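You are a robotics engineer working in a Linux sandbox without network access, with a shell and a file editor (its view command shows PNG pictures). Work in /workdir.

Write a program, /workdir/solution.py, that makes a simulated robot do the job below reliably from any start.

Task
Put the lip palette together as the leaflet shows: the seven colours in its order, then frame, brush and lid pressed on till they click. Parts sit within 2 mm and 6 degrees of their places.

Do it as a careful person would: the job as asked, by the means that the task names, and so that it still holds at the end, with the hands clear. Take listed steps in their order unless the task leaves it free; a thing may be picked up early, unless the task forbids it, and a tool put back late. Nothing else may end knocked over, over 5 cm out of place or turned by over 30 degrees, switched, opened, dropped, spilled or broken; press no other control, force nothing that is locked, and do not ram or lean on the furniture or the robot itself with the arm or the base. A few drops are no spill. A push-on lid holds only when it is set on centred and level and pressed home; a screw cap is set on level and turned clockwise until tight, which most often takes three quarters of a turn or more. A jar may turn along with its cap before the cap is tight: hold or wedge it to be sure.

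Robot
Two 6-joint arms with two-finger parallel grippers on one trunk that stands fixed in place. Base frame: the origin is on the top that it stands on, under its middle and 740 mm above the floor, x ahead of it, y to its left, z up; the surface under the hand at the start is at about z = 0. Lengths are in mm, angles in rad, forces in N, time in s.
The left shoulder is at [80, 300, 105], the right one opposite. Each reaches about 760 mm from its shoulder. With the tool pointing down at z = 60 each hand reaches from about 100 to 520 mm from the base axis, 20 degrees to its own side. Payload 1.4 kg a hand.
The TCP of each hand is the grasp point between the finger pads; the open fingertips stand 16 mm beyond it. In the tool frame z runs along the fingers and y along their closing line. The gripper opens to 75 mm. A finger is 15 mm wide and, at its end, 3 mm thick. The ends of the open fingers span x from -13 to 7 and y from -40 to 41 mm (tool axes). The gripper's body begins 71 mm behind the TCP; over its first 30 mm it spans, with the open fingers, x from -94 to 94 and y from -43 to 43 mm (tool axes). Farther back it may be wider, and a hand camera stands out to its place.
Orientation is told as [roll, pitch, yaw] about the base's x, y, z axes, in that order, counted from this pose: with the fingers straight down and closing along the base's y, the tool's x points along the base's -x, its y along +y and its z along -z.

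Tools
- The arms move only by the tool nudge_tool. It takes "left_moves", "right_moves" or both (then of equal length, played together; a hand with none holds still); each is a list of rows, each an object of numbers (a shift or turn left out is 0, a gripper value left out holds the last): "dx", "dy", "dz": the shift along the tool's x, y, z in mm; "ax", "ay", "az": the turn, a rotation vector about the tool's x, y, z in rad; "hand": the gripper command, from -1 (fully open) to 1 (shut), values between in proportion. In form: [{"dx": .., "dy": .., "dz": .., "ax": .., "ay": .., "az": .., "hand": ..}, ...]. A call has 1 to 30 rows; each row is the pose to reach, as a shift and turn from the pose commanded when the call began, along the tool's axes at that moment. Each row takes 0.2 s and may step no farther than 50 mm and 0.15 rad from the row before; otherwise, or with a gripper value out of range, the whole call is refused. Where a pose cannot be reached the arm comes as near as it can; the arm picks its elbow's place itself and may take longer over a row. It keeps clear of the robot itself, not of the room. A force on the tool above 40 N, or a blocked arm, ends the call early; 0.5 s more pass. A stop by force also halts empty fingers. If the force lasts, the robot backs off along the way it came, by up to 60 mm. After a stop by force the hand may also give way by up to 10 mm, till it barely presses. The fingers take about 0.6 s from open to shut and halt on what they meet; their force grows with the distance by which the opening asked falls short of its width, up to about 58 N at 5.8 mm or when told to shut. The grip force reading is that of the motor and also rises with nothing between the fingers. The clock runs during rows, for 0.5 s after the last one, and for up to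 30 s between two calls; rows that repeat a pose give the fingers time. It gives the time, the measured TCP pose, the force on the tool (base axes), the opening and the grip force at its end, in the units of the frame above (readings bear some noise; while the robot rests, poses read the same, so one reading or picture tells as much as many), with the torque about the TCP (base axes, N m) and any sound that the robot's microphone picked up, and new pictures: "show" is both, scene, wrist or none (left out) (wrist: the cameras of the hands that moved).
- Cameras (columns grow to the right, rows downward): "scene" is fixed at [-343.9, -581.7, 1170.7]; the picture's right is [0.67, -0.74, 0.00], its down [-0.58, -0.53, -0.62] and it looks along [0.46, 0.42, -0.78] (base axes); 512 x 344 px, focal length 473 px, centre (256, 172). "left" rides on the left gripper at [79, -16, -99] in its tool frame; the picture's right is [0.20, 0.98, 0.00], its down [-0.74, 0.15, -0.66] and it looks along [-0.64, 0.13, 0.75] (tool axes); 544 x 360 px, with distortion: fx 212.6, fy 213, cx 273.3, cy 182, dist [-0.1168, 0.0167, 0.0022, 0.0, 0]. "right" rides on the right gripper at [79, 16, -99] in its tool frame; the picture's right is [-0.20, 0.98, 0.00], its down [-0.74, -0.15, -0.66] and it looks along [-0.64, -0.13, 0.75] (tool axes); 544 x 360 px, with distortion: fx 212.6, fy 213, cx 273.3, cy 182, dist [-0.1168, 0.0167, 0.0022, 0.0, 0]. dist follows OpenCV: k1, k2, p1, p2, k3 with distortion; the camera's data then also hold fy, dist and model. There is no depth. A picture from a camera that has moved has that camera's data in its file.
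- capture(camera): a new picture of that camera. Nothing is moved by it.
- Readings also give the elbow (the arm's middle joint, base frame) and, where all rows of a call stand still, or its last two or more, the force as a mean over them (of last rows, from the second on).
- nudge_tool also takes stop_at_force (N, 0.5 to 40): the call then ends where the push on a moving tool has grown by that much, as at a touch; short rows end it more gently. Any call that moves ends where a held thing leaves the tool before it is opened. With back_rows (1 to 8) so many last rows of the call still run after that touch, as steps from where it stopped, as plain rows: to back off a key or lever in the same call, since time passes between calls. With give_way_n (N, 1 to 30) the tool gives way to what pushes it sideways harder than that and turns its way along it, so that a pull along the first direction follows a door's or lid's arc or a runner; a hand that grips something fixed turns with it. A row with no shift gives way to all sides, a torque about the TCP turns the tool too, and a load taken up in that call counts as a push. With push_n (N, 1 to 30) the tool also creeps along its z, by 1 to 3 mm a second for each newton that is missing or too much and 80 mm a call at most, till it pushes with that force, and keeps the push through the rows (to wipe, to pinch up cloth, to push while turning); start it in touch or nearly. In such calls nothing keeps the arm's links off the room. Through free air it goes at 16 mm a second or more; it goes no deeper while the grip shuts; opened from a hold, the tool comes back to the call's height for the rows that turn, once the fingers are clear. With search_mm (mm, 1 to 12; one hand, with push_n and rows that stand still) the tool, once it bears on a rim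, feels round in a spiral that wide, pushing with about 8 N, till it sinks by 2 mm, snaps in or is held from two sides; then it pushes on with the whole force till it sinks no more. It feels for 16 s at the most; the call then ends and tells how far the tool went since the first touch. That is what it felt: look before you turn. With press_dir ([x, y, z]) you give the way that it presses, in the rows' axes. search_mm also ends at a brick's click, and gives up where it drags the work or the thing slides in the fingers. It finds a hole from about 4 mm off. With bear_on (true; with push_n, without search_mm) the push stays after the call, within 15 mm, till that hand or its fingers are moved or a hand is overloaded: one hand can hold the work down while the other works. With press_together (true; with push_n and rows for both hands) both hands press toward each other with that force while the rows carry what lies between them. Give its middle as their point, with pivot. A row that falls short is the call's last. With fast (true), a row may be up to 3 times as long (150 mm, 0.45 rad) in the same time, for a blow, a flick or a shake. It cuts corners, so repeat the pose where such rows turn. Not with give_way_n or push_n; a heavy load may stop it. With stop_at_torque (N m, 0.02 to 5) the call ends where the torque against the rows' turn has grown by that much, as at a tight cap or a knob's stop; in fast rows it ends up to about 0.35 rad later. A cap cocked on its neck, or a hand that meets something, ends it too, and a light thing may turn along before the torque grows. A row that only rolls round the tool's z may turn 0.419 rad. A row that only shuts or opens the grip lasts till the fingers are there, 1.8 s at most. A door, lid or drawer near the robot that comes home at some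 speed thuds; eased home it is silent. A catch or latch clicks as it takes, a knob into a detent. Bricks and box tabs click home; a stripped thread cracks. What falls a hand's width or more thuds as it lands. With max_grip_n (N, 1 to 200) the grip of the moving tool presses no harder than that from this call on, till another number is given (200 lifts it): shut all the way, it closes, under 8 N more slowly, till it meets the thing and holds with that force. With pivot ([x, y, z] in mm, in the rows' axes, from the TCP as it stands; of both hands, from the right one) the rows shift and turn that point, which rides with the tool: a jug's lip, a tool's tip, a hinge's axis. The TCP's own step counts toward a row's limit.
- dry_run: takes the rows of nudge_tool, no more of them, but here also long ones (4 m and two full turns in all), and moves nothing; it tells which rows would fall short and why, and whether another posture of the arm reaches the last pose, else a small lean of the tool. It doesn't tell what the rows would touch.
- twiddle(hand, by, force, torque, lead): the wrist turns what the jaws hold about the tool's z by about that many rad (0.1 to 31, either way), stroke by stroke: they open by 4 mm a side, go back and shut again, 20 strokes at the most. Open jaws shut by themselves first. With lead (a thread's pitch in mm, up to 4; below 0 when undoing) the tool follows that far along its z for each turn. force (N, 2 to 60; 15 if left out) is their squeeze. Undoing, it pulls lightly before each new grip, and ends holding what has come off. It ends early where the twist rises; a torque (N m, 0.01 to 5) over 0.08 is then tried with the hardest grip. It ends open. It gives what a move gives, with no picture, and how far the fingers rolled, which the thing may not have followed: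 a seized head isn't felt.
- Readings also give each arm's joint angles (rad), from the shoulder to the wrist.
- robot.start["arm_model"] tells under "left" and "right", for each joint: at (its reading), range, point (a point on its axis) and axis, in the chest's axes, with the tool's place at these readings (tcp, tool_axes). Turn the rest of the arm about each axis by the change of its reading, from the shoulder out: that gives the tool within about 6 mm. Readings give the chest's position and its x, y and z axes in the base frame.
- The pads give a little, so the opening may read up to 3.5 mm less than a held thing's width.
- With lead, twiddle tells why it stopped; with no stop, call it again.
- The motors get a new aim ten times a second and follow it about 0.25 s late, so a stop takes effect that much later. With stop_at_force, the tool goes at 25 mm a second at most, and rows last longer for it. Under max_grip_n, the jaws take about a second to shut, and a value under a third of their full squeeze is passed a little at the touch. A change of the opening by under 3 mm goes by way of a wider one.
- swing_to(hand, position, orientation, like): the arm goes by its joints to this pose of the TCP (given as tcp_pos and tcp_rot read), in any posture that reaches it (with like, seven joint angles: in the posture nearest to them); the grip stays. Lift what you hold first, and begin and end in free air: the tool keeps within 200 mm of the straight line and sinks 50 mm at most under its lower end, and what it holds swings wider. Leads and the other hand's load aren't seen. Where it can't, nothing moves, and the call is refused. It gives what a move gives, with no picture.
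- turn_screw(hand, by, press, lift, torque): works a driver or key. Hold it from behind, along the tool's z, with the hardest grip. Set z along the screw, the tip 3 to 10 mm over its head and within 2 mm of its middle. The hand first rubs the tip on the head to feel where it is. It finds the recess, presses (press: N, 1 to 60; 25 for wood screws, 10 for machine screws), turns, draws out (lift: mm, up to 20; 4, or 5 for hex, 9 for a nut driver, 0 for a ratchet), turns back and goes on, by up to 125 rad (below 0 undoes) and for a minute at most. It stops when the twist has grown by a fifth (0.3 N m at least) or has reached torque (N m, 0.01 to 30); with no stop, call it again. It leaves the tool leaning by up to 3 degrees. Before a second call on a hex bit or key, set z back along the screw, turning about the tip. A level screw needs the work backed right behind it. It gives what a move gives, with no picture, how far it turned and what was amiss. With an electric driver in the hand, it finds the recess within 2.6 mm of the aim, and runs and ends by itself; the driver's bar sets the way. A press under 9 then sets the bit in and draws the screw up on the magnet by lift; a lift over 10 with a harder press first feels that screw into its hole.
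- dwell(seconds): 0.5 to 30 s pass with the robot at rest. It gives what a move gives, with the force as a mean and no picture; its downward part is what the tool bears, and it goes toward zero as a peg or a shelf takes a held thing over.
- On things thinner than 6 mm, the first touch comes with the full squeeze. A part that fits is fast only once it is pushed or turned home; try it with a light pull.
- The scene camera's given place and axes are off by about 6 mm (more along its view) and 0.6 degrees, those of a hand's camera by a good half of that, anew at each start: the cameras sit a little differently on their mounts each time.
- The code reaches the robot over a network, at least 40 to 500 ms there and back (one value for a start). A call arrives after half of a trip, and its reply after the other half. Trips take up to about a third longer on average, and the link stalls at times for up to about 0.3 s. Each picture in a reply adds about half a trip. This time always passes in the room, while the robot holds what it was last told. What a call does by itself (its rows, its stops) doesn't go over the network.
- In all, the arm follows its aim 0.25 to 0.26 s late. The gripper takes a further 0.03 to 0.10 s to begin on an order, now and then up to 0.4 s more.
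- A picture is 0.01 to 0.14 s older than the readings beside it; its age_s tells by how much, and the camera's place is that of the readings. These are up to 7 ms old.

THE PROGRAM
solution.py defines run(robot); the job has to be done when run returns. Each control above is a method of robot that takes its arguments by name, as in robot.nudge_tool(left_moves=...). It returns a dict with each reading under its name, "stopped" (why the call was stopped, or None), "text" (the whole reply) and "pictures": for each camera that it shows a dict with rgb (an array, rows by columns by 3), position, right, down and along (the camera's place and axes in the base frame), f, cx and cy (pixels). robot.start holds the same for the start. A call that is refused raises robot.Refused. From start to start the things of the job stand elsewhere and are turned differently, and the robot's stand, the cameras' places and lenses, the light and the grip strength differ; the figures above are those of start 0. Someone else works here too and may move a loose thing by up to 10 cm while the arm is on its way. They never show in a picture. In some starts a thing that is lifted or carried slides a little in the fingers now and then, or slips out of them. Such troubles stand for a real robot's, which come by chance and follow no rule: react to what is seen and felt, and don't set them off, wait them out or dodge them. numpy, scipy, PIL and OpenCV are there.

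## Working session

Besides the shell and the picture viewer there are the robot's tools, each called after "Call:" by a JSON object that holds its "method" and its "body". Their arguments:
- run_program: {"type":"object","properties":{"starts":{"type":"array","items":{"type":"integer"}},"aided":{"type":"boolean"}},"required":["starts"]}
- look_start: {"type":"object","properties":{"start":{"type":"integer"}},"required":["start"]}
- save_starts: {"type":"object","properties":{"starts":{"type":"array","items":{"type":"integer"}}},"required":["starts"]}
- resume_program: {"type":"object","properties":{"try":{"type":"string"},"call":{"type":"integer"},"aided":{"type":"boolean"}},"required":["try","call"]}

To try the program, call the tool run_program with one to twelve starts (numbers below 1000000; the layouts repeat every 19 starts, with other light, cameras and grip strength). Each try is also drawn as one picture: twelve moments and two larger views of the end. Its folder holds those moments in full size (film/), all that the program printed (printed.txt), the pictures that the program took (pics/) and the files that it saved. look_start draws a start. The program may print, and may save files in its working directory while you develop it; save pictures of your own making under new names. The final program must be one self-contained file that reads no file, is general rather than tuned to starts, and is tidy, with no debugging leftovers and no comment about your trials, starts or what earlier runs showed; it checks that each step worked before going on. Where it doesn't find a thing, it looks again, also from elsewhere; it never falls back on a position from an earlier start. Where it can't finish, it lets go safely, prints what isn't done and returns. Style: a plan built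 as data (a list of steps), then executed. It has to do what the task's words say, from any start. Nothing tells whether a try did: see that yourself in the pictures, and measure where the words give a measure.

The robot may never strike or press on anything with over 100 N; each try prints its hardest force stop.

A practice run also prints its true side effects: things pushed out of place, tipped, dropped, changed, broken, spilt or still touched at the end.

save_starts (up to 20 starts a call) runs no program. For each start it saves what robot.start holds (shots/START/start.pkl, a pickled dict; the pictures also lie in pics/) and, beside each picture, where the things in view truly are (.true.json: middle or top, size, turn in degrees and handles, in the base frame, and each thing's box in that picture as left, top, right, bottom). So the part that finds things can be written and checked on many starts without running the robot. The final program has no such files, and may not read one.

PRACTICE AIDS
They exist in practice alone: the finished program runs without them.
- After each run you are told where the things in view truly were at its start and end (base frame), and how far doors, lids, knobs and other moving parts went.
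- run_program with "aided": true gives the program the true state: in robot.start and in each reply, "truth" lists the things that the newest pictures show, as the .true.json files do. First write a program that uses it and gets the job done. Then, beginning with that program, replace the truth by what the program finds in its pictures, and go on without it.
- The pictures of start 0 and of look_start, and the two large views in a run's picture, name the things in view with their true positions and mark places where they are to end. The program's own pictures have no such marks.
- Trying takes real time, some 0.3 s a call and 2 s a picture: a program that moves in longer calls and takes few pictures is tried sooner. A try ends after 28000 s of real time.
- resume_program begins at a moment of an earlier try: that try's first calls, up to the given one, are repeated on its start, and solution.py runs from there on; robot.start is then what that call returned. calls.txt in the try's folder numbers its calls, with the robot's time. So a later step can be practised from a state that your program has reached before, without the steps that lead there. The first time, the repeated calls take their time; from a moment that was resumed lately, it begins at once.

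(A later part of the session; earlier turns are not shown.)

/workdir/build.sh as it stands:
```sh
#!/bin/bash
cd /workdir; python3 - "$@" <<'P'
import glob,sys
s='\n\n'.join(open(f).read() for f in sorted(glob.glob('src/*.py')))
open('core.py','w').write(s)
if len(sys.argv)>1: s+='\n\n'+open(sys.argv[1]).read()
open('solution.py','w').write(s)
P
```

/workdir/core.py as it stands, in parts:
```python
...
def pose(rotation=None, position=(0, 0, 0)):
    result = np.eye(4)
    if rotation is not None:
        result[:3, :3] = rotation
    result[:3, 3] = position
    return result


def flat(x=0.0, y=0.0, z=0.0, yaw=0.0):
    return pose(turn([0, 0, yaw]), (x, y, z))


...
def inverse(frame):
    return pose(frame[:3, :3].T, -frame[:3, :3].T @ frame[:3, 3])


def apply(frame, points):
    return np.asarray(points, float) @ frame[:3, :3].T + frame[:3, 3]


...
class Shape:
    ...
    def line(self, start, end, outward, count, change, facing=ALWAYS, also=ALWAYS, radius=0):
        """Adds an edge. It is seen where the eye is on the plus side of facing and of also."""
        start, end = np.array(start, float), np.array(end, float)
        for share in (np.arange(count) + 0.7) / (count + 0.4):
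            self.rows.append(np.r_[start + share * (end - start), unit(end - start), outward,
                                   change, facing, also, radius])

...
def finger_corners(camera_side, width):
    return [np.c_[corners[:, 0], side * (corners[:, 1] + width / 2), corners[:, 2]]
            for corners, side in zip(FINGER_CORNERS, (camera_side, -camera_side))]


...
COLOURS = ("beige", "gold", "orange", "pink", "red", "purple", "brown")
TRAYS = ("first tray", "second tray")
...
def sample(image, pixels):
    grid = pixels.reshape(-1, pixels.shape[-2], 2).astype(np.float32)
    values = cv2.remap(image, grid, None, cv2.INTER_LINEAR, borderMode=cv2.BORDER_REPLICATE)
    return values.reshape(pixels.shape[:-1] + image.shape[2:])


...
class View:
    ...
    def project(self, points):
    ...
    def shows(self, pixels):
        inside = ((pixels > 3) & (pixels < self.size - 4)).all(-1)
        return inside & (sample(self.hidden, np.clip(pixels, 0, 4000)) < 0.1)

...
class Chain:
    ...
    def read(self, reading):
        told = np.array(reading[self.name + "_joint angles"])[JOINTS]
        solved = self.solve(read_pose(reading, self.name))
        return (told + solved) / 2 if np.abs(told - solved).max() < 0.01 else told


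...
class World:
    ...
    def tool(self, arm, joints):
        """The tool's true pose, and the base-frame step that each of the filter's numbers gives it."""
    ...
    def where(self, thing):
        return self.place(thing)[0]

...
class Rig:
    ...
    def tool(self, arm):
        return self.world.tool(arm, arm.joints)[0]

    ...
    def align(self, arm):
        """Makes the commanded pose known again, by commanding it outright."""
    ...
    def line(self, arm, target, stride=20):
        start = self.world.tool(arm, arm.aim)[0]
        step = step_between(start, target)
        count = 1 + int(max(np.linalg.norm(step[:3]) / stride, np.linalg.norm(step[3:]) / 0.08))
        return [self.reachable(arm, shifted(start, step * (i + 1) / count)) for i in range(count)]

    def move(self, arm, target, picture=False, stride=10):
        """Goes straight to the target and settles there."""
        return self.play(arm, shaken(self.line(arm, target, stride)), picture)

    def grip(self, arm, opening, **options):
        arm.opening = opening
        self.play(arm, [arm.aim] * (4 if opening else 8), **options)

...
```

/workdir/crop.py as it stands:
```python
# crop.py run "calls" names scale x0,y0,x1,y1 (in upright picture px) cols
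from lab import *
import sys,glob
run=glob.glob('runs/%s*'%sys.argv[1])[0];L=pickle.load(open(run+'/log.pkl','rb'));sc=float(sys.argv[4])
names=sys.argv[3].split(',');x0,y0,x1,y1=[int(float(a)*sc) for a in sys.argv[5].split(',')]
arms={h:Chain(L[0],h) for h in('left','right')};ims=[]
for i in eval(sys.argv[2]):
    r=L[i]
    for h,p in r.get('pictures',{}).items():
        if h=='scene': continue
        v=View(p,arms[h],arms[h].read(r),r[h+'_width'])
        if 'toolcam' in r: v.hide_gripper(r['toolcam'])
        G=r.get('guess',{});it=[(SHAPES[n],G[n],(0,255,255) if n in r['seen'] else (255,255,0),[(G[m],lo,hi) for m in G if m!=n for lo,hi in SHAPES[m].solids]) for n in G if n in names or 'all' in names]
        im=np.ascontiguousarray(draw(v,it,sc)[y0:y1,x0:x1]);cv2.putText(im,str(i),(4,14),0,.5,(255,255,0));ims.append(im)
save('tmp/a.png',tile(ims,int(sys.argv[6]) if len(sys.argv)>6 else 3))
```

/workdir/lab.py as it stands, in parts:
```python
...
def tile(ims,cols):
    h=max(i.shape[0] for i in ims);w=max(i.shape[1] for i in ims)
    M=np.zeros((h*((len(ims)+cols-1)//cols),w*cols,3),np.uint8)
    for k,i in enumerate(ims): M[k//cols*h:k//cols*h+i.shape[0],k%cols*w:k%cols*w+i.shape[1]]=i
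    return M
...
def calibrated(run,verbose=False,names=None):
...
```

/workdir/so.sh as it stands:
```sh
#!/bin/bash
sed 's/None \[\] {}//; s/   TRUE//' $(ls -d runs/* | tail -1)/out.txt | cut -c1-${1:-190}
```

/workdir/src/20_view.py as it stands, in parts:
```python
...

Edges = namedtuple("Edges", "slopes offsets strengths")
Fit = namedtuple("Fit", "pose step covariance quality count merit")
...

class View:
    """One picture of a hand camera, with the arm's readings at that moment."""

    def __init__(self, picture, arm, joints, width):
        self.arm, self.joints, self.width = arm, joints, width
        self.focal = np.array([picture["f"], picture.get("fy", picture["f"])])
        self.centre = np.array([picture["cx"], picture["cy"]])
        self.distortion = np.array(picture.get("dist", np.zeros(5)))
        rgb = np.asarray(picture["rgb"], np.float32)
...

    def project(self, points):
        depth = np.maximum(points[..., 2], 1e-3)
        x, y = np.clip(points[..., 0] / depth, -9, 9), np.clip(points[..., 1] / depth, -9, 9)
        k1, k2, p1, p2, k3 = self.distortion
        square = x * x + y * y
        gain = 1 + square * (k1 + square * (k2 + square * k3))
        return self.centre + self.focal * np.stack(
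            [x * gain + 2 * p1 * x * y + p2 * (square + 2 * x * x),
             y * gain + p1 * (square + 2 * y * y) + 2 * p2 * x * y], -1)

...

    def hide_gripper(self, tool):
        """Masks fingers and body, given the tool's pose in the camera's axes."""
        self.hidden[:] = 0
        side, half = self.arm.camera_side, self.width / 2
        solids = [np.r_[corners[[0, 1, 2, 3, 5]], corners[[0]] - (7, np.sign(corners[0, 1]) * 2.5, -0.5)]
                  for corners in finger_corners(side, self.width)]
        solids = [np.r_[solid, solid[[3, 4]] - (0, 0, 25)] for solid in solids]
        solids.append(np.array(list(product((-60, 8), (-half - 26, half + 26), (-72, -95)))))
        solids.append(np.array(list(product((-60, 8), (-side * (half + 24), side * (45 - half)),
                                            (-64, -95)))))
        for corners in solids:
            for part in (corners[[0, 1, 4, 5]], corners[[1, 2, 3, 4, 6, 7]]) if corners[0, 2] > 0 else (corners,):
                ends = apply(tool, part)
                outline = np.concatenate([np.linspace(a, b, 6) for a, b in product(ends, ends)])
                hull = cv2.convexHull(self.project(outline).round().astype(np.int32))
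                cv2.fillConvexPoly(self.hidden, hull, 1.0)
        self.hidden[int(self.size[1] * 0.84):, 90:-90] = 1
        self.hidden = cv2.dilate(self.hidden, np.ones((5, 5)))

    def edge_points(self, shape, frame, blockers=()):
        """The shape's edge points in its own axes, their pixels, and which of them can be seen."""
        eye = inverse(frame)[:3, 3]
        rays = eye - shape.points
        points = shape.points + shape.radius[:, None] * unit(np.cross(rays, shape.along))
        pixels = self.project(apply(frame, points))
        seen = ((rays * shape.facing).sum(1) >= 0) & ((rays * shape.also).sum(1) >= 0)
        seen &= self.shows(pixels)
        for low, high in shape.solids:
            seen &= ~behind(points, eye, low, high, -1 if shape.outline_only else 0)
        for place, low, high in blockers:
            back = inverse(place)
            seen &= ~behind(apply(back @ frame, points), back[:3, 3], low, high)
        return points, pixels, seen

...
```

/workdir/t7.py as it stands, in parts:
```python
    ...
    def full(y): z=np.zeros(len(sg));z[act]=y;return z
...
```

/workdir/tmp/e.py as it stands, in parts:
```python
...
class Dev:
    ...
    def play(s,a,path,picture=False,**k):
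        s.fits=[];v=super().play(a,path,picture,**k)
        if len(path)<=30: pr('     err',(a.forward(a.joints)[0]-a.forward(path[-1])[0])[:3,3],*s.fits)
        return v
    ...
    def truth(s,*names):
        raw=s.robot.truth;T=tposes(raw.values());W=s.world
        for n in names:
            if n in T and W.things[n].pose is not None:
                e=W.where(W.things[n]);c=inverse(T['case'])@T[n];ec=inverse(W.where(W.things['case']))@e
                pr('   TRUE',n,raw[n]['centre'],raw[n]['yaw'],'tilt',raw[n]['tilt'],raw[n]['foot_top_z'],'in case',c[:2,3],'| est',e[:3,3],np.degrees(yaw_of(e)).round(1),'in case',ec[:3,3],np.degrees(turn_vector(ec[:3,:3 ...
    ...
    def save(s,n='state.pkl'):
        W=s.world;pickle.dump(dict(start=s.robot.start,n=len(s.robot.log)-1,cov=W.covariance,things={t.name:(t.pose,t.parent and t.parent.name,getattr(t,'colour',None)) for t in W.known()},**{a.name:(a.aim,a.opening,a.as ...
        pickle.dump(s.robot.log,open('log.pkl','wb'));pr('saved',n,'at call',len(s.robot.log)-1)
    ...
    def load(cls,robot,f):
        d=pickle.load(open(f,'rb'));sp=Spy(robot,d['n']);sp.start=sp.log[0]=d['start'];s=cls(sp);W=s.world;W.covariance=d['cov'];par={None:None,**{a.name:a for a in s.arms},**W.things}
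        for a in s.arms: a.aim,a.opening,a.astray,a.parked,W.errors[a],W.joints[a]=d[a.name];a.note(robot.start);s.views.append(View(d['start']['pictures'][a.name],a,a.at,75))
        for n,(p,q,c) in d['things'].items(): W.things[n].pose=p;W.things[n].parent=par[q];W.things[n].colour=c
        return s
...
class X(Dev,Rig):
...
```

View /workdir/tmp/a.png

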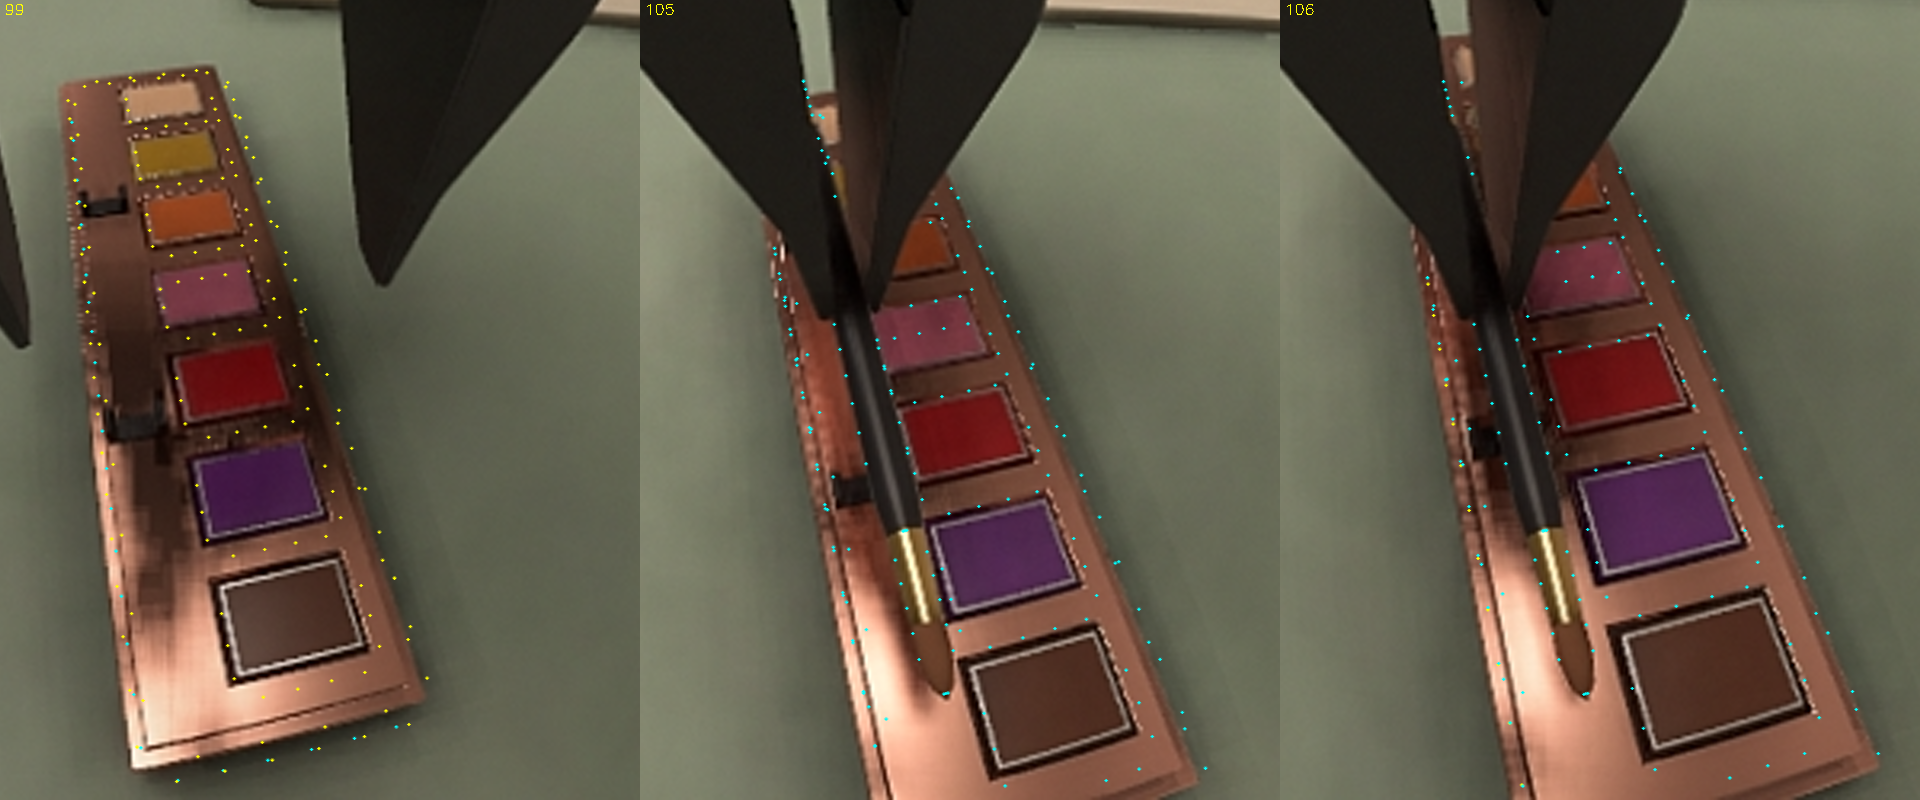

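```bash
cd /workdir
cat > e7.py <<'E'
def run(robot):
    x=X.load(robot,'/workdir/runs/015_start0/state.pkl');W=x.world;case=W.things['case'];a=x.arms[1]
    try:
        n='brush';t=W.things[n];C=W.where(case);T=x.world.tool(a,a.aim)[0]
        def off(dx,dy,dz): return pose(None,C[:3,:3]@(dx,dy,dz))@T
        for dx in (0,-3,-6):
            x.move(a,off(dx,-1,2));x.truth(n);x.move(a,off(dx,-1,-5),stride=3);x.truth(n)
            x.heard=''
            for f in (3,7,12):
                x.play(a,[a.aim]*6,push_n=f);x.truth(n,'case')
                if 'snap' in x.heard or 'click' in x.heard: break
            else:
                x.play(a,x.line(a,flat(z=12)@x.tool(a)));x.align(a);continue
            break
        x.grip(a,20);x.truth(n)
        x.play(a,x.line(a,flat(z=20)@x.tool(a)));x.align(a);a.opening=75;x.move(a,flat(z=25)@x.tool(a),True);x.truth(n,'case')
    finally: x.save()
E
cat x1.py x2.py e7.py > tmp/e.py; ./build.sh tmp/e.py
```

```text
(no output)
```

Call:
{"method": "resume_program", "body": {"try": "015_start0", "call": 106, "aided": true}}

```text
start 0: the program ran to its end; ended at 409 s after 25 calls; force stops 0; side effects: none; picture: runs/016_start0/film.png
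truly, at the start (base frame, mm): palette case middle [209.0, -54.0, 5.0], turned -76.0 degrees; beige colour pan middle [297.0, 76.0, 7.0], turned -106.0 degrees; gold colour pan middle [376.0, 403.0, 7.0], turned -178.0 degrees; orange colour pan middle [173.0, 171.0, 7.0], turned 100.0 degrees; pink colour pan middle [247.0, 303.0, 12.0], turned -124.0 degrees; red colour pan middle [371.0, 328.0, 12.0], turned 93.0 degrees; purple colour pan middle [427.0, 168.0, 12.0], turned 134.0 degrees; brown colour pan middle [343.0, 185.0, 12.0], turned -1.0 degrees; palette frame middle [275.0, -318.0, 15.0], turned -96.0 degrees; lip brush middle [438.0, -334.0, 19.0], turned -96.0 degrees; clear palette lid middle [364.0, -327.0, 13.0], turned -96.0 degrees; cover tray middle [351.0, -325.0, 10.0], turned -96.0 degrees; refill tray middle [345.0, 235.0, 5.0], turned -90.0 degrees; palette leaflet middle [595.0, 39.0, 133.0], turned -89.0 degrees
truly, at the end (base frame, mm): palette case middle [207.0, -56.0, 5.0], turned -76.0 degrees; beige colour pan middle [193.0, 24.0, 12.0], turned -76.0 degrees; gold colour pan middle [199.0, -2.0, 12.0], turned 104.0 degrees; orange colour pan middle [206.0, -28.0, 12.0], turned 104.0 degrees; pink colour pan middle [213.0, -55.0, 12.0], turned 104.0 degrees; red colour pan middle [220.0, -81.0, 12.0], turned -76.0 degrees; purple colour pan middle [226.0, -107.0, 12.0], turned 104.0 degrees; brown colour pan middle [233.0, -133.0, 12.0], turned -76.0 degrees; palette frame middle [207.0, -56.0, 15.0], turned -76.0 degrees; lip brush middle [190.0, -60.0, 24.0], turned -76.0 degrees; clear palette lid middle [364.0, -327.0, 13.0], turned -96.0 degrees; cover tray middle [351.0, -325.0, 10.0], turned -96.0 degrees; refill tray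 middle [345.0, 235.0, 5.0], turned -90.0 degrees; palette leaflet middle [595.0, 39.0, 133.0], turned -89.0 degrees
```

```bash
cd /workdir && ./so.sh 130
```

```text
107 r nudge tcp [190.9 -58.2  46. ] F [ 0.4 -0.2  1. ] w 6.5 
     err [-0.3 -0.4 -0.6]
 brush [196.0, -64.0, 29.0] -76.0 tilt 11 [24.0, 33.0] in case [  6.6 -15. ] | est [190.7 -58.5  34.4] -75.8 in case [  0.1 -18.8 
108 r nudge tcp [190.1 -59.5  41.1] F [-1.2 -0.4  0.7] w 6.5 
     err [-1.1 -1.7  1.5]
 brush [194.0, -65.0, 24.0] -76.0 tilt 11 [19.0, 29.0] in case [  7.  -17.2] | est [189.9 -59.8  29.5] -76.0 in case [  1.2 -19.9 
109 r nudge tcp [189.7 -59.4  40.7] F [-0.5  0.2  4. ] w 6.5 
     err [-1.5 -1.5  1.2]
 brush [194.0, -65.0, 24.0] -76.0 tilt 11 [19.0, 28.0] in case [  7.  -17.2] | est [189.5 -59.7  29.1] -76.0 in case [  1.  -20.2 
 case [209.0, -54.0, 5.0] -76.0 tilt 0 [0.0, 9.0] in case [0. 0.] | est [208.9 -53.8  -0. ] -75.9 in case [0. 0. 0.] [0. 0. 0.]
110 r nudge tcp [189.4 -59.1  40.5] F [0.6 1.  8.5] w 6.5 
     err [-0.3  0.3 -0.2]
 brush [194.0, -65.0, 24.0] -76.0 tilt 11 [19.0, 28.0] in case [  7.  -17.2] | est [189.2 -59.4  28.9] -76.0 in case [  0.6 -20.5 
 case [209.0, -54.0, 5.0] -76.0 tilt 0 [0.0, 9.0] in case [0. 0.] | est [208.9 -53.8  -0. ] -75.9 in case [0. 0. 0.] [0. 0. 0.]
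111 r nudge tcp [189.9 -59.5  39.9] F [ 0.4  1.1 12.2] w 6.5 
     err [ 0.5 -0.3 -0.5]
 brush [194.0, -65.0, 23.0] -76.0 tilt 11 [19.0, 28.0] in case [  7.  -17.2] | est [189.7 -59.8  28.4] -76.1 in case [  1.1 -20.1 
 case [209.0, -54.0, 5.0] -76.0 tilt 0 [0.0, 9.0] in case [0. 0.] | est [208.9 -53.8  -0. ] -75.9 in case [0. 0. 0.] [0. 0. 0.]
112 r nudge tcp [190.  -59.5  41. ] F [-0.1 -0.3  3.4] w 6.5 
     err [ -0.1   0.1 -10.9]
113 r swing tcp [189.3 -61.   48.5] F [ 0.4  1.5 -1. ] w 6.5 
114 r nudge tcp [190.5 -54.6  46.4] F [ 0.1  0.  -0.7] w 6.5 
     err [-0.1  0.3 -0.1]
 brush [195.0, -60.0, 29.0] -76.0 tilt 11 [24.0, 34.0] in case [  2.4 -15. ] | est [190.3 -54.9  34.8] -75.8 in case [ -3.5 -18.3 
115 r nudge tcp [188.7 -55.4  41. ] F [0.  0.7 0.9] w 6.5 
     err [-1.8 -0.5  1.5]
 brush [193.0, -61.0, 24.0] -76.0 tilt 11 [19.0, 29.0] in case [  2.9 -17.2] | est [188.5 -55.7  29.4] -75.8 in case [ -3.1 -20.3 
116 r nudge tcp [188.9 -55.7  40.6] F [-1.1  1.2  4.7] w 6.5 
     err [-1.6 -0.7  1.1]
 brush [193.0, -61.0, 24.0] -76.0 tilt 11 [19.0, 29.0] in case [  2.9 -17.2] | est [188.7 -55.9  29. ] -75.8 in case [ -2.9 -20.1 
 case [209.0, -54.0, 5.0] -76.0 tilt 0 [0.0, 9.0] in case [0. 0.] | est [208.9 -53.8  -0. ] -75.9 in case [0. 0. 0.] [0. 0. 0.]
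117 r nudge tcp [189.1 -55.8  40.2] F [-0.6  0.5  8. ] w 6.5 
     err [ 0.2 -0.1 -0.4]
 brush [193.0, -61.0, 24.0] -76.0 tilt 11 [19.0, 28.0] in case [  2.9 -17.2] | est [188.9 -56.1  28.6] -75.9 in case [ -2.7 -19.9 
 case [209.0, -54.0, 5.0] -76.0 tilt 0 [0.0, 9.0] in case [0. 0.] | est [208.9 -53.8  -0. ] -75.9 in case [0. 0. 0.] [0. 0. 0.]
118 r nudge tcp [188.9 -55.8  40. ] F [ 0.2  2.5 11.1] w 6.5 
     err [-0.3  0.  -0.2]
 brush [193.0, -62.0, 23.0] -76.0 tilt 11 [19.0, 28.0] in case [  3.9 -17.5] | est [188.7 -56.1  28.4] -75.9 in case [ -2.7 -20.1 
 case [209.0, -54.0, 5.0] -76.0 tilt 0 [0.0, 9.0] in case [0. 0.] | est [208.9 -53.8  -0. ] -75.9 in case [0. 0. 0.] [0. 0. 0.]
119 r nudge tcp [188.9 -55.7  40.7] F [-0.2 -0.2  2.9] w 6.5 
     err [ -0.1   0.2 -11.2]
120 r swing tcp [187.4 -57.2  48.4] F [ 1.7  2.4 -0.9] w 6.5 
121 r nudge tcp [188.8 -52.   46.2] F [ 0.  -1.   0.1] w 6.5 
     err [-1.   0.1 -0.4]
 brush [194.0, -57.0, 29.0] -76.0 tilt 11 [24.0, 34.0] in case [ -0.7 -15.3] | est [188.6 -52.2  34.6] -75.8 in case [ -6.5 -19.3 
122 r nudge tcp [187.9 -53.1  40.8] F [-0.5  1.4  1.3] w 6.5  heard: snap
     err [-1.9 -1.1  1.2]
 brush [192.0, -58.0, 24.0] -76.0 tilt 11 [19.0, 29.0] in case [ -0.2 -17.5] | est [187.7 -53.4  29.2] -75.9 in case [ -5.6 -20.5 
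123 r nudge tcp [187.8 -52.7  40.6] F [0.1 1.4 4.6] w 6.5 
     err [-2.  -0.7  1.1]
 brush [192.0, -58.0, 24.0] -76.0 tilt 11 [19.0, 29.0] in case [ -0.2 -17.5] | est [187.6 -53.   29. ] -75.8 in case [ -6.  -20.5 
 case [209.0, -54.0, 5.0] -76.0 tilt 0 [0.0, 9.0] in case [0. 0.] | est [208.9 -53.8  -0. ] -75.9 in case [0. 0. 0.] [0. 0. 0.]
124 r nudge tcp [187.7 -52.5  40.3] F [-0.2  2.   7. ] w 6.5 
     err [-0.1  0.2 -0.2]
 brush [192.0, -58.0, 24.0] -76.0 tilt 11 [19.0, 29.0] in case [ -0.2 -17.5] | est [187.5 -52.8  28.8] -75.8 in case [ -6.2 -20.6 
 case [209.0, -54.0, 5.0] -76.0 tilt 0 [0.0, 9.0] in case [0. 0.] | est [208.9 -53.8  -0. ] -75.9 in case [0. 0. 0.] [0. 0. 0.]
125 r nudge tcp [187.8 -52.5  39.8] F [ 0.5  1.5 12.5] w 6.5 
     err [ 0.1  0.  -0.5]
 brush [192.0, -58.0, 24.0] -76.0 tilt 11 [19.0, 29.0] in case [ -0.2 -17.5] | est [187.6 -52.8  28.2] -75.9 in case [ -6.1 -20.4 
 case [209.0, -54.0, 5.0] -76.0 tilt 0 [0.0, 9.0] in case [0. 0.] | est [208.9 -53.8  -0. ] -75.9 in case [0. 0. 0.] [0. 0. 0.]
126 r nudge tcp [187.9 -52.9  40.9] F [-0.1  1.9  1.1] w 6.5 
     err [ -0.   -0.2 -10.9]
127 r swing tcp [185.3 -55.7  44.4] F [ 0.7 -0.3 -6.3] w 6.5 
128 r nudge tcp [187.  -51.8  48.3] F [ 0.6  0.7 -1.8] w 19.7 
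     err [-0.9  0.8 -3.4]
 brush [190.0, -60.0, 24.0] -76.0 tilt 11 [19.0, 29.0] in case [ -0.2 -17.5] | est [186.7 -52.2  36.7] -75.6 in case [ -7.  -21.2 
129 r nudge tcp [187.3 -52.8  67. ] F [ 0.1 -1.1 -0.6] w 19.7 
     err [ 0.3 -0.9 -1.2]
130 r swing tcp [187.2 -52.3  66.8] F [ 0.2  1.1 -1. ] w 19.7 
131 r nudge tcp [187.6 -52.6  91.8] F [ 0.3 -0.6  0.2] w 75.0 
     err [ 0.4 -0.2  0.2] !cas:0.37/34 fra:0.65/158 !bru:0.10/60 !lea:0.51/27 bei:0.57/18 gol:0.57/20 !ora:0.37/21 pin:0.68/25 red
 brush [190.0, -60.0, 24.0] -76.0 tilt 11 [19.0, 29.0] in case [ -0.2 -17.5] | est [191.4 -54.6  77.6] -76.0 in case [ -3.6 -17.2 
 case [207.0, -56.0, 5.0] -76.0 tilt 0 [0.0, 9.0] in case [0. 0.] | est [208.9 -53.8  -0. ] -75.9 in case [0. 0. 0.] [0. 0. 0.]
saved state.pkl at call 131
```

```bash
cd /workdir
cat > v1.py <<'E'
from lab import *
import glob
rows=[];crops=[]
for f in sorted(glob.glob('tmp/cal_00[67]*.pkl')):
    W,V,tr=pickle.load(open(f,'rb'))
    line=[]
    for k,n in enumerate(COLOURS):
        best=[]
        for v in V:
            g=np.array(list(product(np.linspace(-6,6,5),np.linspace(-10,10,7),[14])))
            C=apply(inverse(v.cam)@tr[n],g);px=v.project(C)
            d=np.linalg.norm(C.mean(0))
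            if not v.shows(px).all() or d>420 or C[0,2]<50: continue
            c=np.median(sample(v.rgb.astype(np.float32),px),0)
            r=v.rgb.reshape(-1,3).astype(float);tb=r[(r[:,1]>r[:,0]*1.02)&(r[:,1]>50)];tb=np.median(tb,0)
            rows.append((f,v.arm.name,k,d,*c,*tb));best.append((d,v,px.mean(0)))
        best.sort(key=lambda b:b[0])
        line.append(len(best))
        d,v,p=best[0];im=cv2.getRectSubPix(np.clip(v.rgb,0,255).astype(np.uint8),(50,50),tuple(map(float,p)));crops.append(cv2.resize(im,(100,100),interpolation=cv2.INTER_CUBIC)[::-1,::-1])
    print(f,line,[(a,np.median([r[7:] for r in rows if r[0]==f and r[1]==a],0)) for a in('left','right') if any(r[0]==f and r[1]==a for r in rows)])
pickle.dump(rows,open('tmp/cols.pkl','wb'))
A=np.array([r[2:] for r in rows]);P=np.full((700,700,3),255,np.uint8)
cols=[(175,130,95),(150,130,0),(240,110,0),(230,100,160),(200,0,0),(95,35,155),(60,30,10)]
for a in A:
    l=np.log((a[2:5]+8)/(a[5:8]+8));cv2.circle(P,(int(100+300*(l[0]-l[1])),int(350-200*(l[2]-l[1]))),3,cols[int(a[0])],-1)
for k in range(7):
    a=A[A[:,0]==k];l=np.log((a[:,2:5]+8)/(a[:,5:8]+8));l=np.c_[l.mean(1),l[:,0]-l[:,1],l[:,2]-l[:,1]];print(COLOURS[k],np.median(l,0),np.percentile(l,5,0),np.percentile(l,95,0))
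T=tile([crops[i*7+k] for k in range(7) for i in range(11)],11)
save('tmp/a.png',np.hstack([T,P]))
E
python3 v1.py
```

```text
tmp/cal_006_start4.pkl [2, 2, 3, 3, 4, 3, 1] [('left', array([138. , 141.5, 117. ]))]
tmp/cal_006_start9.pkl [2, 4, 6, 3, 1, 1, 2] [('left', array([138., 143., 120.])), ('right', array([159., 166., 139.]))]
tmp/cal_007_start0.pkl [8, 5, 1, 1, 4, 5, 7] [('left', array([110., 115.,  94.])), ('right', array([107., 110.,  90.]))]
tmp/cal_007_start1.pkl [8, 4, 1, 6, 1, 5, 1] [('left', array([154., 161., 135.])), ('right', array([125., 129., 106.]))]
tmp/cal_007_start12.pkl [4, 4, 1, 1, 3, 1, 4] [('left', array([104., 117., 104.])), ('right', array([135., 139., 117.]))]
tmp/cal_007_start13.pkl [4, 2, 1, 3, 6, 6, 3] [('left', array([107., 117.,  98.])), ('right', array([105., 112.,  95.]))]
tmp/cal_007_start16.pkl [1, 4, 4, 6, 1, 3, 1] [('left', array([105., 119., 114.])), ('right', array([ 98., 111., 104.]))]
tmp/cal_007_start17.pkl [2, 2, 2, 1, 3, 2, 2] [('left', array([145., 149., 129.]))]
tmp/cal_007_start3.pkl [3, 2, 6, 3, 4, 1, 2] [('left', array([107., 111.,  91.])), ('right', array([101., 109.,  91.]))]
tmp/cal_007_start6.pkl [1, 6, 2, 2, 4, 7, 7] [('left', array([146.5, 152. , 133.5])), ('right', array([133., 138., 121.]))]
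tmp/cal_007_start7.pkl [6, 1, 6, 4, 5, 3, 6] [('left', array([143., 150., 134.])), ('right', array([124., 134., 118.]))]
beige [ 0.132  0.311 -0.088] [-0.107  0.267 -0.106] [ 0.306  0.334 -0.063]
gold [-0.292  0.33  -0.77 ] [-0.474  0.259 -0.927] [ 0.094  0.352 -0.578]
orange [-0.162  0.688 -0.392] [-0.341  0.524 -0.51 ] [ 0.11   0.732 -0.127]
pink [0.13  0.629 0.32 ] [-0.083  0.565  0.273] [0.279 0.666 0.346]
red [-0.617  1.276  0.169] [-0.762  0.948  0.109] [-0.3    1.491  0.236]
purple [-0.429  0.651  0.803] [-0.643  0.483  0.631] [-0.185  0.729  0.894]
brown [-0.74   0.497 -0.086] [-0.86   0.421 -0.149] [-0.564  0.577 -0.011]
```

View /workdir/tmp/a.png

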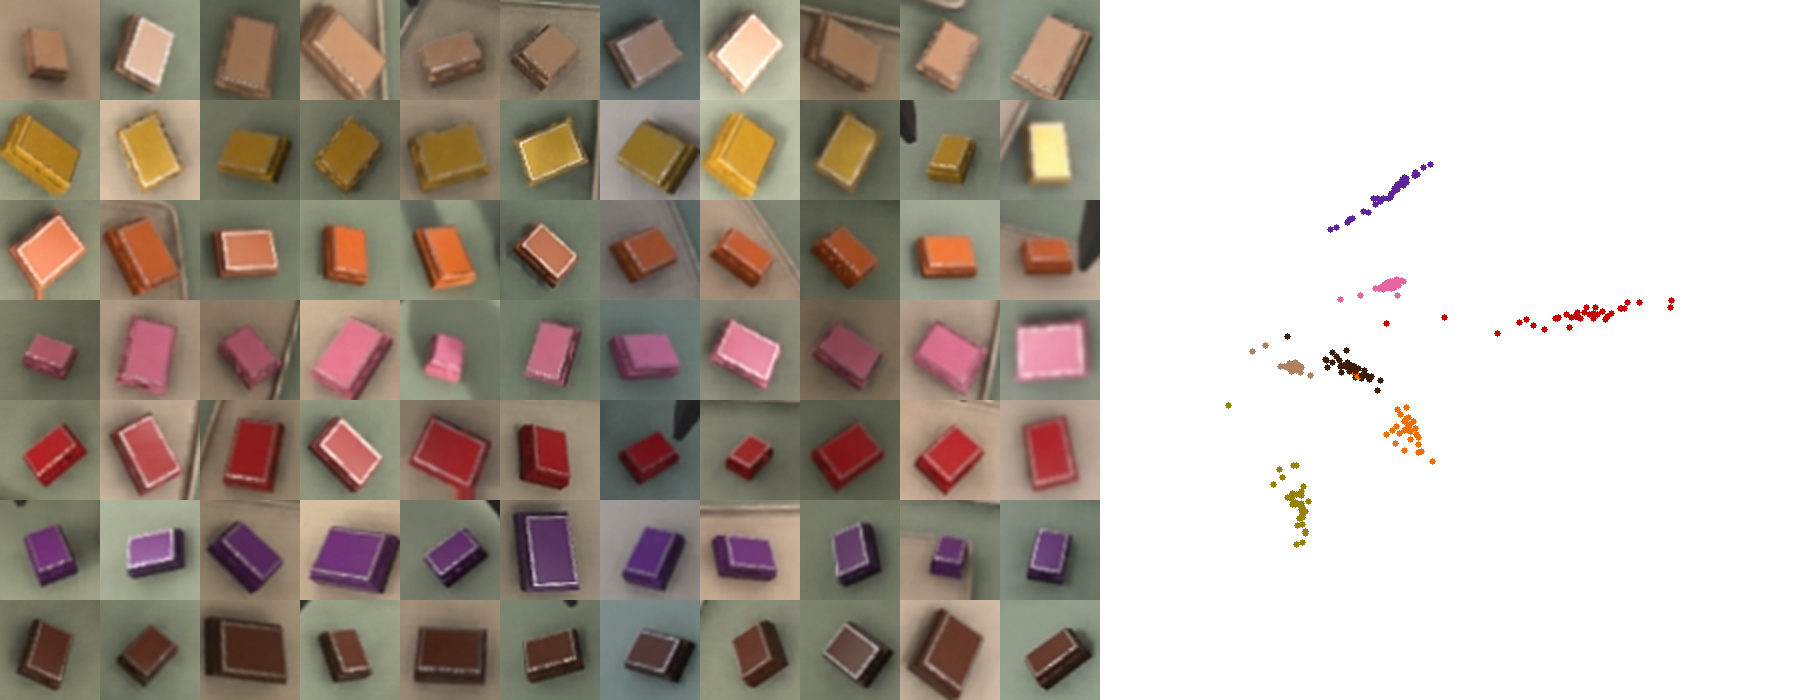

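```bash
cd /workdir && cat > v2.py <<'E'
from lab import *
import glob
def table(rgb):
    small=cv2.resize(np.asarray(rgb,np.float32),None,fx=.25,fy=.25,interpolation=cv2.INTER_AREA).reshape(-1,3)+1
    small=small[small.mean(1)>0.6*np.median(small.mean(1))]
    red=small[:,0]/small[:,1]
    return np.median(small[red<=np.percentile(red,25)],0)
for run in ['runs/013_start0']+sorted(glob.glob('runs/00[67]*'))[:11]:
    L=pickle.load(open(run+'/log.pkl','rb'))
    for h in('left','right'):
        T=np.array([table(r['pictures'][h]['rgb']) for r in L if h in r.get('pictures',{})])
        l=np.log(T);X=np.c_[T[:,1],l[:,0]-l[:,1],l[:,2]-l[:,1]]
        print(run,h,len(T),X.min(0),np.median(X,0),X.max(0))
E
python3 v2.py
```

```text
runs/013_start0 left 43 [101.375  -0.057  -0.209] [113.312  -0.055  -0.201] [129.125  -0.031  -0.196]
runs/013_start0 right 8 [108.5    -0.04   -0.209] [126.234  -0.036  -0.202] [131.125  -0.034  -0.197]
runs/006_start4 left 8 [102.     -0.032  -0.203] [120.938  -0.022  -0.196] [176.625  -0.019  -0.175]
runs/006_start4 right 8 [105.938  -0.055  -0.172] [119.094  -0.047  -0.161] [122.375   0.083  -0.073]
runs/006_start9 left 8 [122.562  -0.054  -0.185] [144.578  -0.044  -0.176] [176.719  -0.039  -0.149]
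runs/006_start9 right 8 [129.688  -0.085  -0.181] [148.625  -0.079  -0.17 ] [159.25   -0.046  -0.165]
runs/007_start0 left 13 [105.625  -0.053  -0.207] [118.5    -0.039  -0.198] [129.312  -0.028  -0.194]
runs/007_start0 right 13 [94.25  -0.041 -0.205] [105.438  -0.038  -0.2  ] [123.5    -0.037  -0.194]
runs/007_start1 left 8 [146.469  -0.05   -0.185] [157.906  -0.049  -0.181] [166.781  -0.046  -0.172]
runs/007_start1 right 8 [107.844  -0.037  -0.2  ] [121.031  -0.034  -0.195] [150.375  -0.033  -0.185]
runs/007_start12 left 8 [103.125  -0.13   -0.171] [117.469  -0.078  -0.143] [143.562  -0.061  -0.121]
runs/007_start12 right 8 [107.906  -0.036  -0.191] [126.     -0.029  -0.176] [154.125  -0.024  -0.157]
runs/007_start13 left 8 [106.375  -0.094  -0.174] [115.875  -0.088  -0.172] [132.125  -0.017  -0.106]
runs/007_start13 right 8 [104.812  -0.071  -0.173] [115.969  -0.07   -0.169] [134.438  -0.068  -0.157]
runs/007_start16 left 8 [106.     -0.136  -0.042] [117.219  -0.133  -0.04 ] [129.562  -0.129  -0.037]
runs/007_start16 right 8 [107.688  -0.133  -0.065] [112.     -0.131  -0.061] [133.688  -0.029   0.009]
runs/007_start17 left 8 [134.562  -0.053  -0.159] [150.812  -0.037  -0.147] [179.625  -0.023  -0.14 ]
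runs/007_start17 right 8 [120.875  -0.027  -0.178] [131.25   -0.024  -0.172] [139.75    0.122  -0.084]
runs/007_start3 left 8 [99.781 -0.087 -0.207] [114.5    -0.049  -0.197] [120.312  -0.042  -0.17 ]
runs/007_start3 right 8 [107.312  -0.09   -0.172] [116.688  -0.088  -0.167] [149.     -0.002  -0.109]
runs/007_start6 left 8 [145.375  -0.05   -0.163] [153.562  -0.028  -0.134] [178.688  -0.015  -0.126]
runs/007_start6 right 8 [118.312  -0.049  -0.15 ] [127.969  -0.046  -0.148] [133.375  -0.04   -0.145]
runs/007_start7 left 8 [148.     -0.056  -0.12 ] [154.156  -0.052  -0.114] [165.5    -0.024  -0.087]
runs/007_start7 right 8 [127.     -0.09   -0.146] [133.219  -0.088  -0.141] [149.562  -0.084  -0.138]
```

```bash
cd /workdir && cp -r src tmp/src_ctx2 && python3 - <<'E'
s=open('src/20_view.py').read()
a=s.index('class View:');b=s.index('    def project')
s=s[:a]+'''def table_colour(rgb):
    """The colour of the green table: that of the least red among the lit parts of the picture."""
    small = cv2.resize(rgb, None, fx=0.25, fy=0.25, interpolation=cv2.INTER_AREA).reshape(-1, 3) + 1
    small = small[small.mean(1) > 0.6 * np.median(small.mean(1))]
    redness = small[:, 0] / small[:, 1]
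    return np.median(small[redness <= np.percentile(redness, 15)], 0)


def tints(rgb):
    """Colours as light, red and blue."""
    red, green, blue = np.moveaxis(np.log(rgb + 12), -1, 0)
    return np.stack([np.sqrt(rgb.mean(-1)) / 4, 3 * (red - green), 1.5 * (blue - green)], -1)


class View:
    """One picture of a hand camera, with the arm's readings at that moment."""

    def __init__(self, picture, arm, joints, width):
        self.arm, self.joints, self.width = arm, joints, width
        self.focal = np.array([picture["f"], picture.get("fy", picture["f"])])
        self.centre = np.array([picture["cx"], picture["cy"]])
        self.distortion = np.array(picture.get("dist", np.zeros(5)))
        rgb = np.asarray(picture["rgb"], np.float32)
        self.size = np.array(rgb.shape[1::-1])
        self.rgb = (rgb * (TABLE_GREEN / table_colour(rgb))).astype(np.float32)
        self.channels = tints(cv2.GaussianBlur(self.rgb, (0, 0), 0.6))
        self.channels[..., 0] = tints(self.rgb)[..., 0]
        self.hidden = np.zeros(rgb.shape[:2], np.float32)
        self.seen, self.missed = set(), set()

'''+s[b:]
s=s.replace('Edges = namedtuple','TABLE_GREEN = (106, 112, 94)\nEdges = namedtuple')
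a=s.index('    def hide_gripper');b=s.index('    def edge_points')
s=s[:a]+'''    def colours(self, frame, points):
        """The tints at a frame's points, the frame given in the camera's axes, and which of them show."""
        points = apply(frame, points)
        pixels = self.project(points)
        return sample(self.channels, pixels), self.shows(pixels) & (points[..., 2] > 20)

    def hide_gripper(self, tool):
        """Masks fingers and body, given the tool's pose in the camera's axes."""
        side, half = self.arm.camera_side, self.width / 2
        solids = [list(product((-60, 8), (-half - 26, half + 26), (-72, -95))),
                  list(product((-60, 8), (-side * (half + 24), side * (45 - half)), (-64, -95)))]
        for tip, knee, shoulder, top, _, root in finger_corners(side, self.width):
            heel = tip - (7, 2.5 * np.sign(tip[1]), -0.5)
            solids += [[tip, knee, root, heel], [knee, shoulder, top, root, top - (0, 0, 25), root - (0, 0, 25)]]
        for corners in solids:
            outline = np.concatenate([np.linspace(*ends, 6) for ends in product(apply(tool, corners), repeat=2)])
            cv2.fillConvexPoly(self.hidden, cv2.convexHull(self.project(outline).round().astype(np.int32)), 1.0)
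        self.hidden[int(self.size[1] * 0.84):, 90:-90] = 1
        self.hidden = cv2.dilate(self.hidden, np.ones((5, 5)))

'''+s[b:]
open('src/20_view.py','w').write(s)
E
./build.sh
cat > v3.py <<'E'
from lab import *
import glob
rows=[];tray=[];ims=[]
for run in sorted(glob.glob('runs/00[67]*')):
    W,V,tr=calibrated(run);pickle.dump((W,V,tr),open('tmp/cal_%s.pkl'%run[5:],'wb'))
    for v in V:
        for k,n in enumerate(COLOURS):
            g=np.array(list(product(np.linspace(-6,6,5),np.linspace(-10,10,7),[14])))
            F=inverse(v.cam)@tr[n];c,ok=v.colours(F,g)
            if ok.all() and np.linalg.norm(F[:3,3])<420: rows.append((k,*np.median(sample(v.rgb,v.project(apply(F,g))),0)))
        for n in TRAYS:
            F=inverse(v.cam)@tr[n];g=np.array(list(product(np.linspace(-100,100,9),np.linspace(-100,100,9),[5])));c,ok=v.colours(F,g)
            if ok.mean()>.6: tray.append(np.median(c[ok],0))
A=np.array(rows);pickle.dump(A,open('tmp/cols.pkl','wb'))
for k in range(7):
    a=A[A[:,0]==k,1:];t=tints(a);sat=np.hypot(t[:,1]/3,t[:,2]/1.5);m=sat>=np.percentile(sat,50);print(COLOURS[k],np.median(a[m],0).round(),np.median(t[m],0),t[m].std(0),a[np.argsort(sat)[:3]].round().tolist())
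print(np.percentile(tray,[2,50,98],axis=0),tints(np.array(TABLE_GREEN,float)))
E
time python3 v3.py
```

```text
beige [149. 112.  85.] [ 2.68   0.789 -0.371] [0.148 0.053 0.016] [[185.0, 163.0, 135.0], [178.0, 148.0, 127.0], [154.0, 122.0, 95.0]]
gold [135.  97.  31.] [ 2.35   0.867 -1.357] [0.128 0.045 0.08 ] [[189.0, 180.0, 114.0], [133.0, 99.0, 44.0], [165.0, 134.0, 60.0]]
orange [164.  81.  42.] [ 2.448  1.929 -0.828] [0.148 0.085 0.071] [[154.0, 97.0, 71.0], [178.0, 109.0, 80.0], [217.0, 133.0, 98.0]]
pink [168.  89. 108.] [2.757 1.73  0.244] [0.199 0.042 0.027] [[182.0, 117.0, 129.0], [178.0, 107.0, 120.0], [186.0, 106.0, 126.0]]
red [137.  31.  32.] [2.037 3.655 0.041] [0.135 0.238 0.04 ] [[145.0, 80.0, 76.0], [142.0, 63.0, 63.0], [96.0, 34.0, 31.0]]
purple [79. 38. 83.] [2.045 1.776 0.95 ] [0.105 0.066 0.035] [[93.0, 62.0, 98.0], [97.0, 62.0, 101.0], [85.0, 53.0, 87.0]]
brown [72. 41. 29.] [ 1.716  1.324 -0.368] [0.078 0.107 0.045] [[93.0, 71.0, 64.0], [62.0, 42.0, 33.0], [87.0, 56.0, 47.0]]
[[ 2.309  0.291 -0.29 ]
 [ 2.737  0.341 -0.221]
 [ 3.119  0.569 -0.191]] [ 2.55  -0.149 -0.235]
real	0m33.074s
user	0m37.002s
sys	0m1.619s
```

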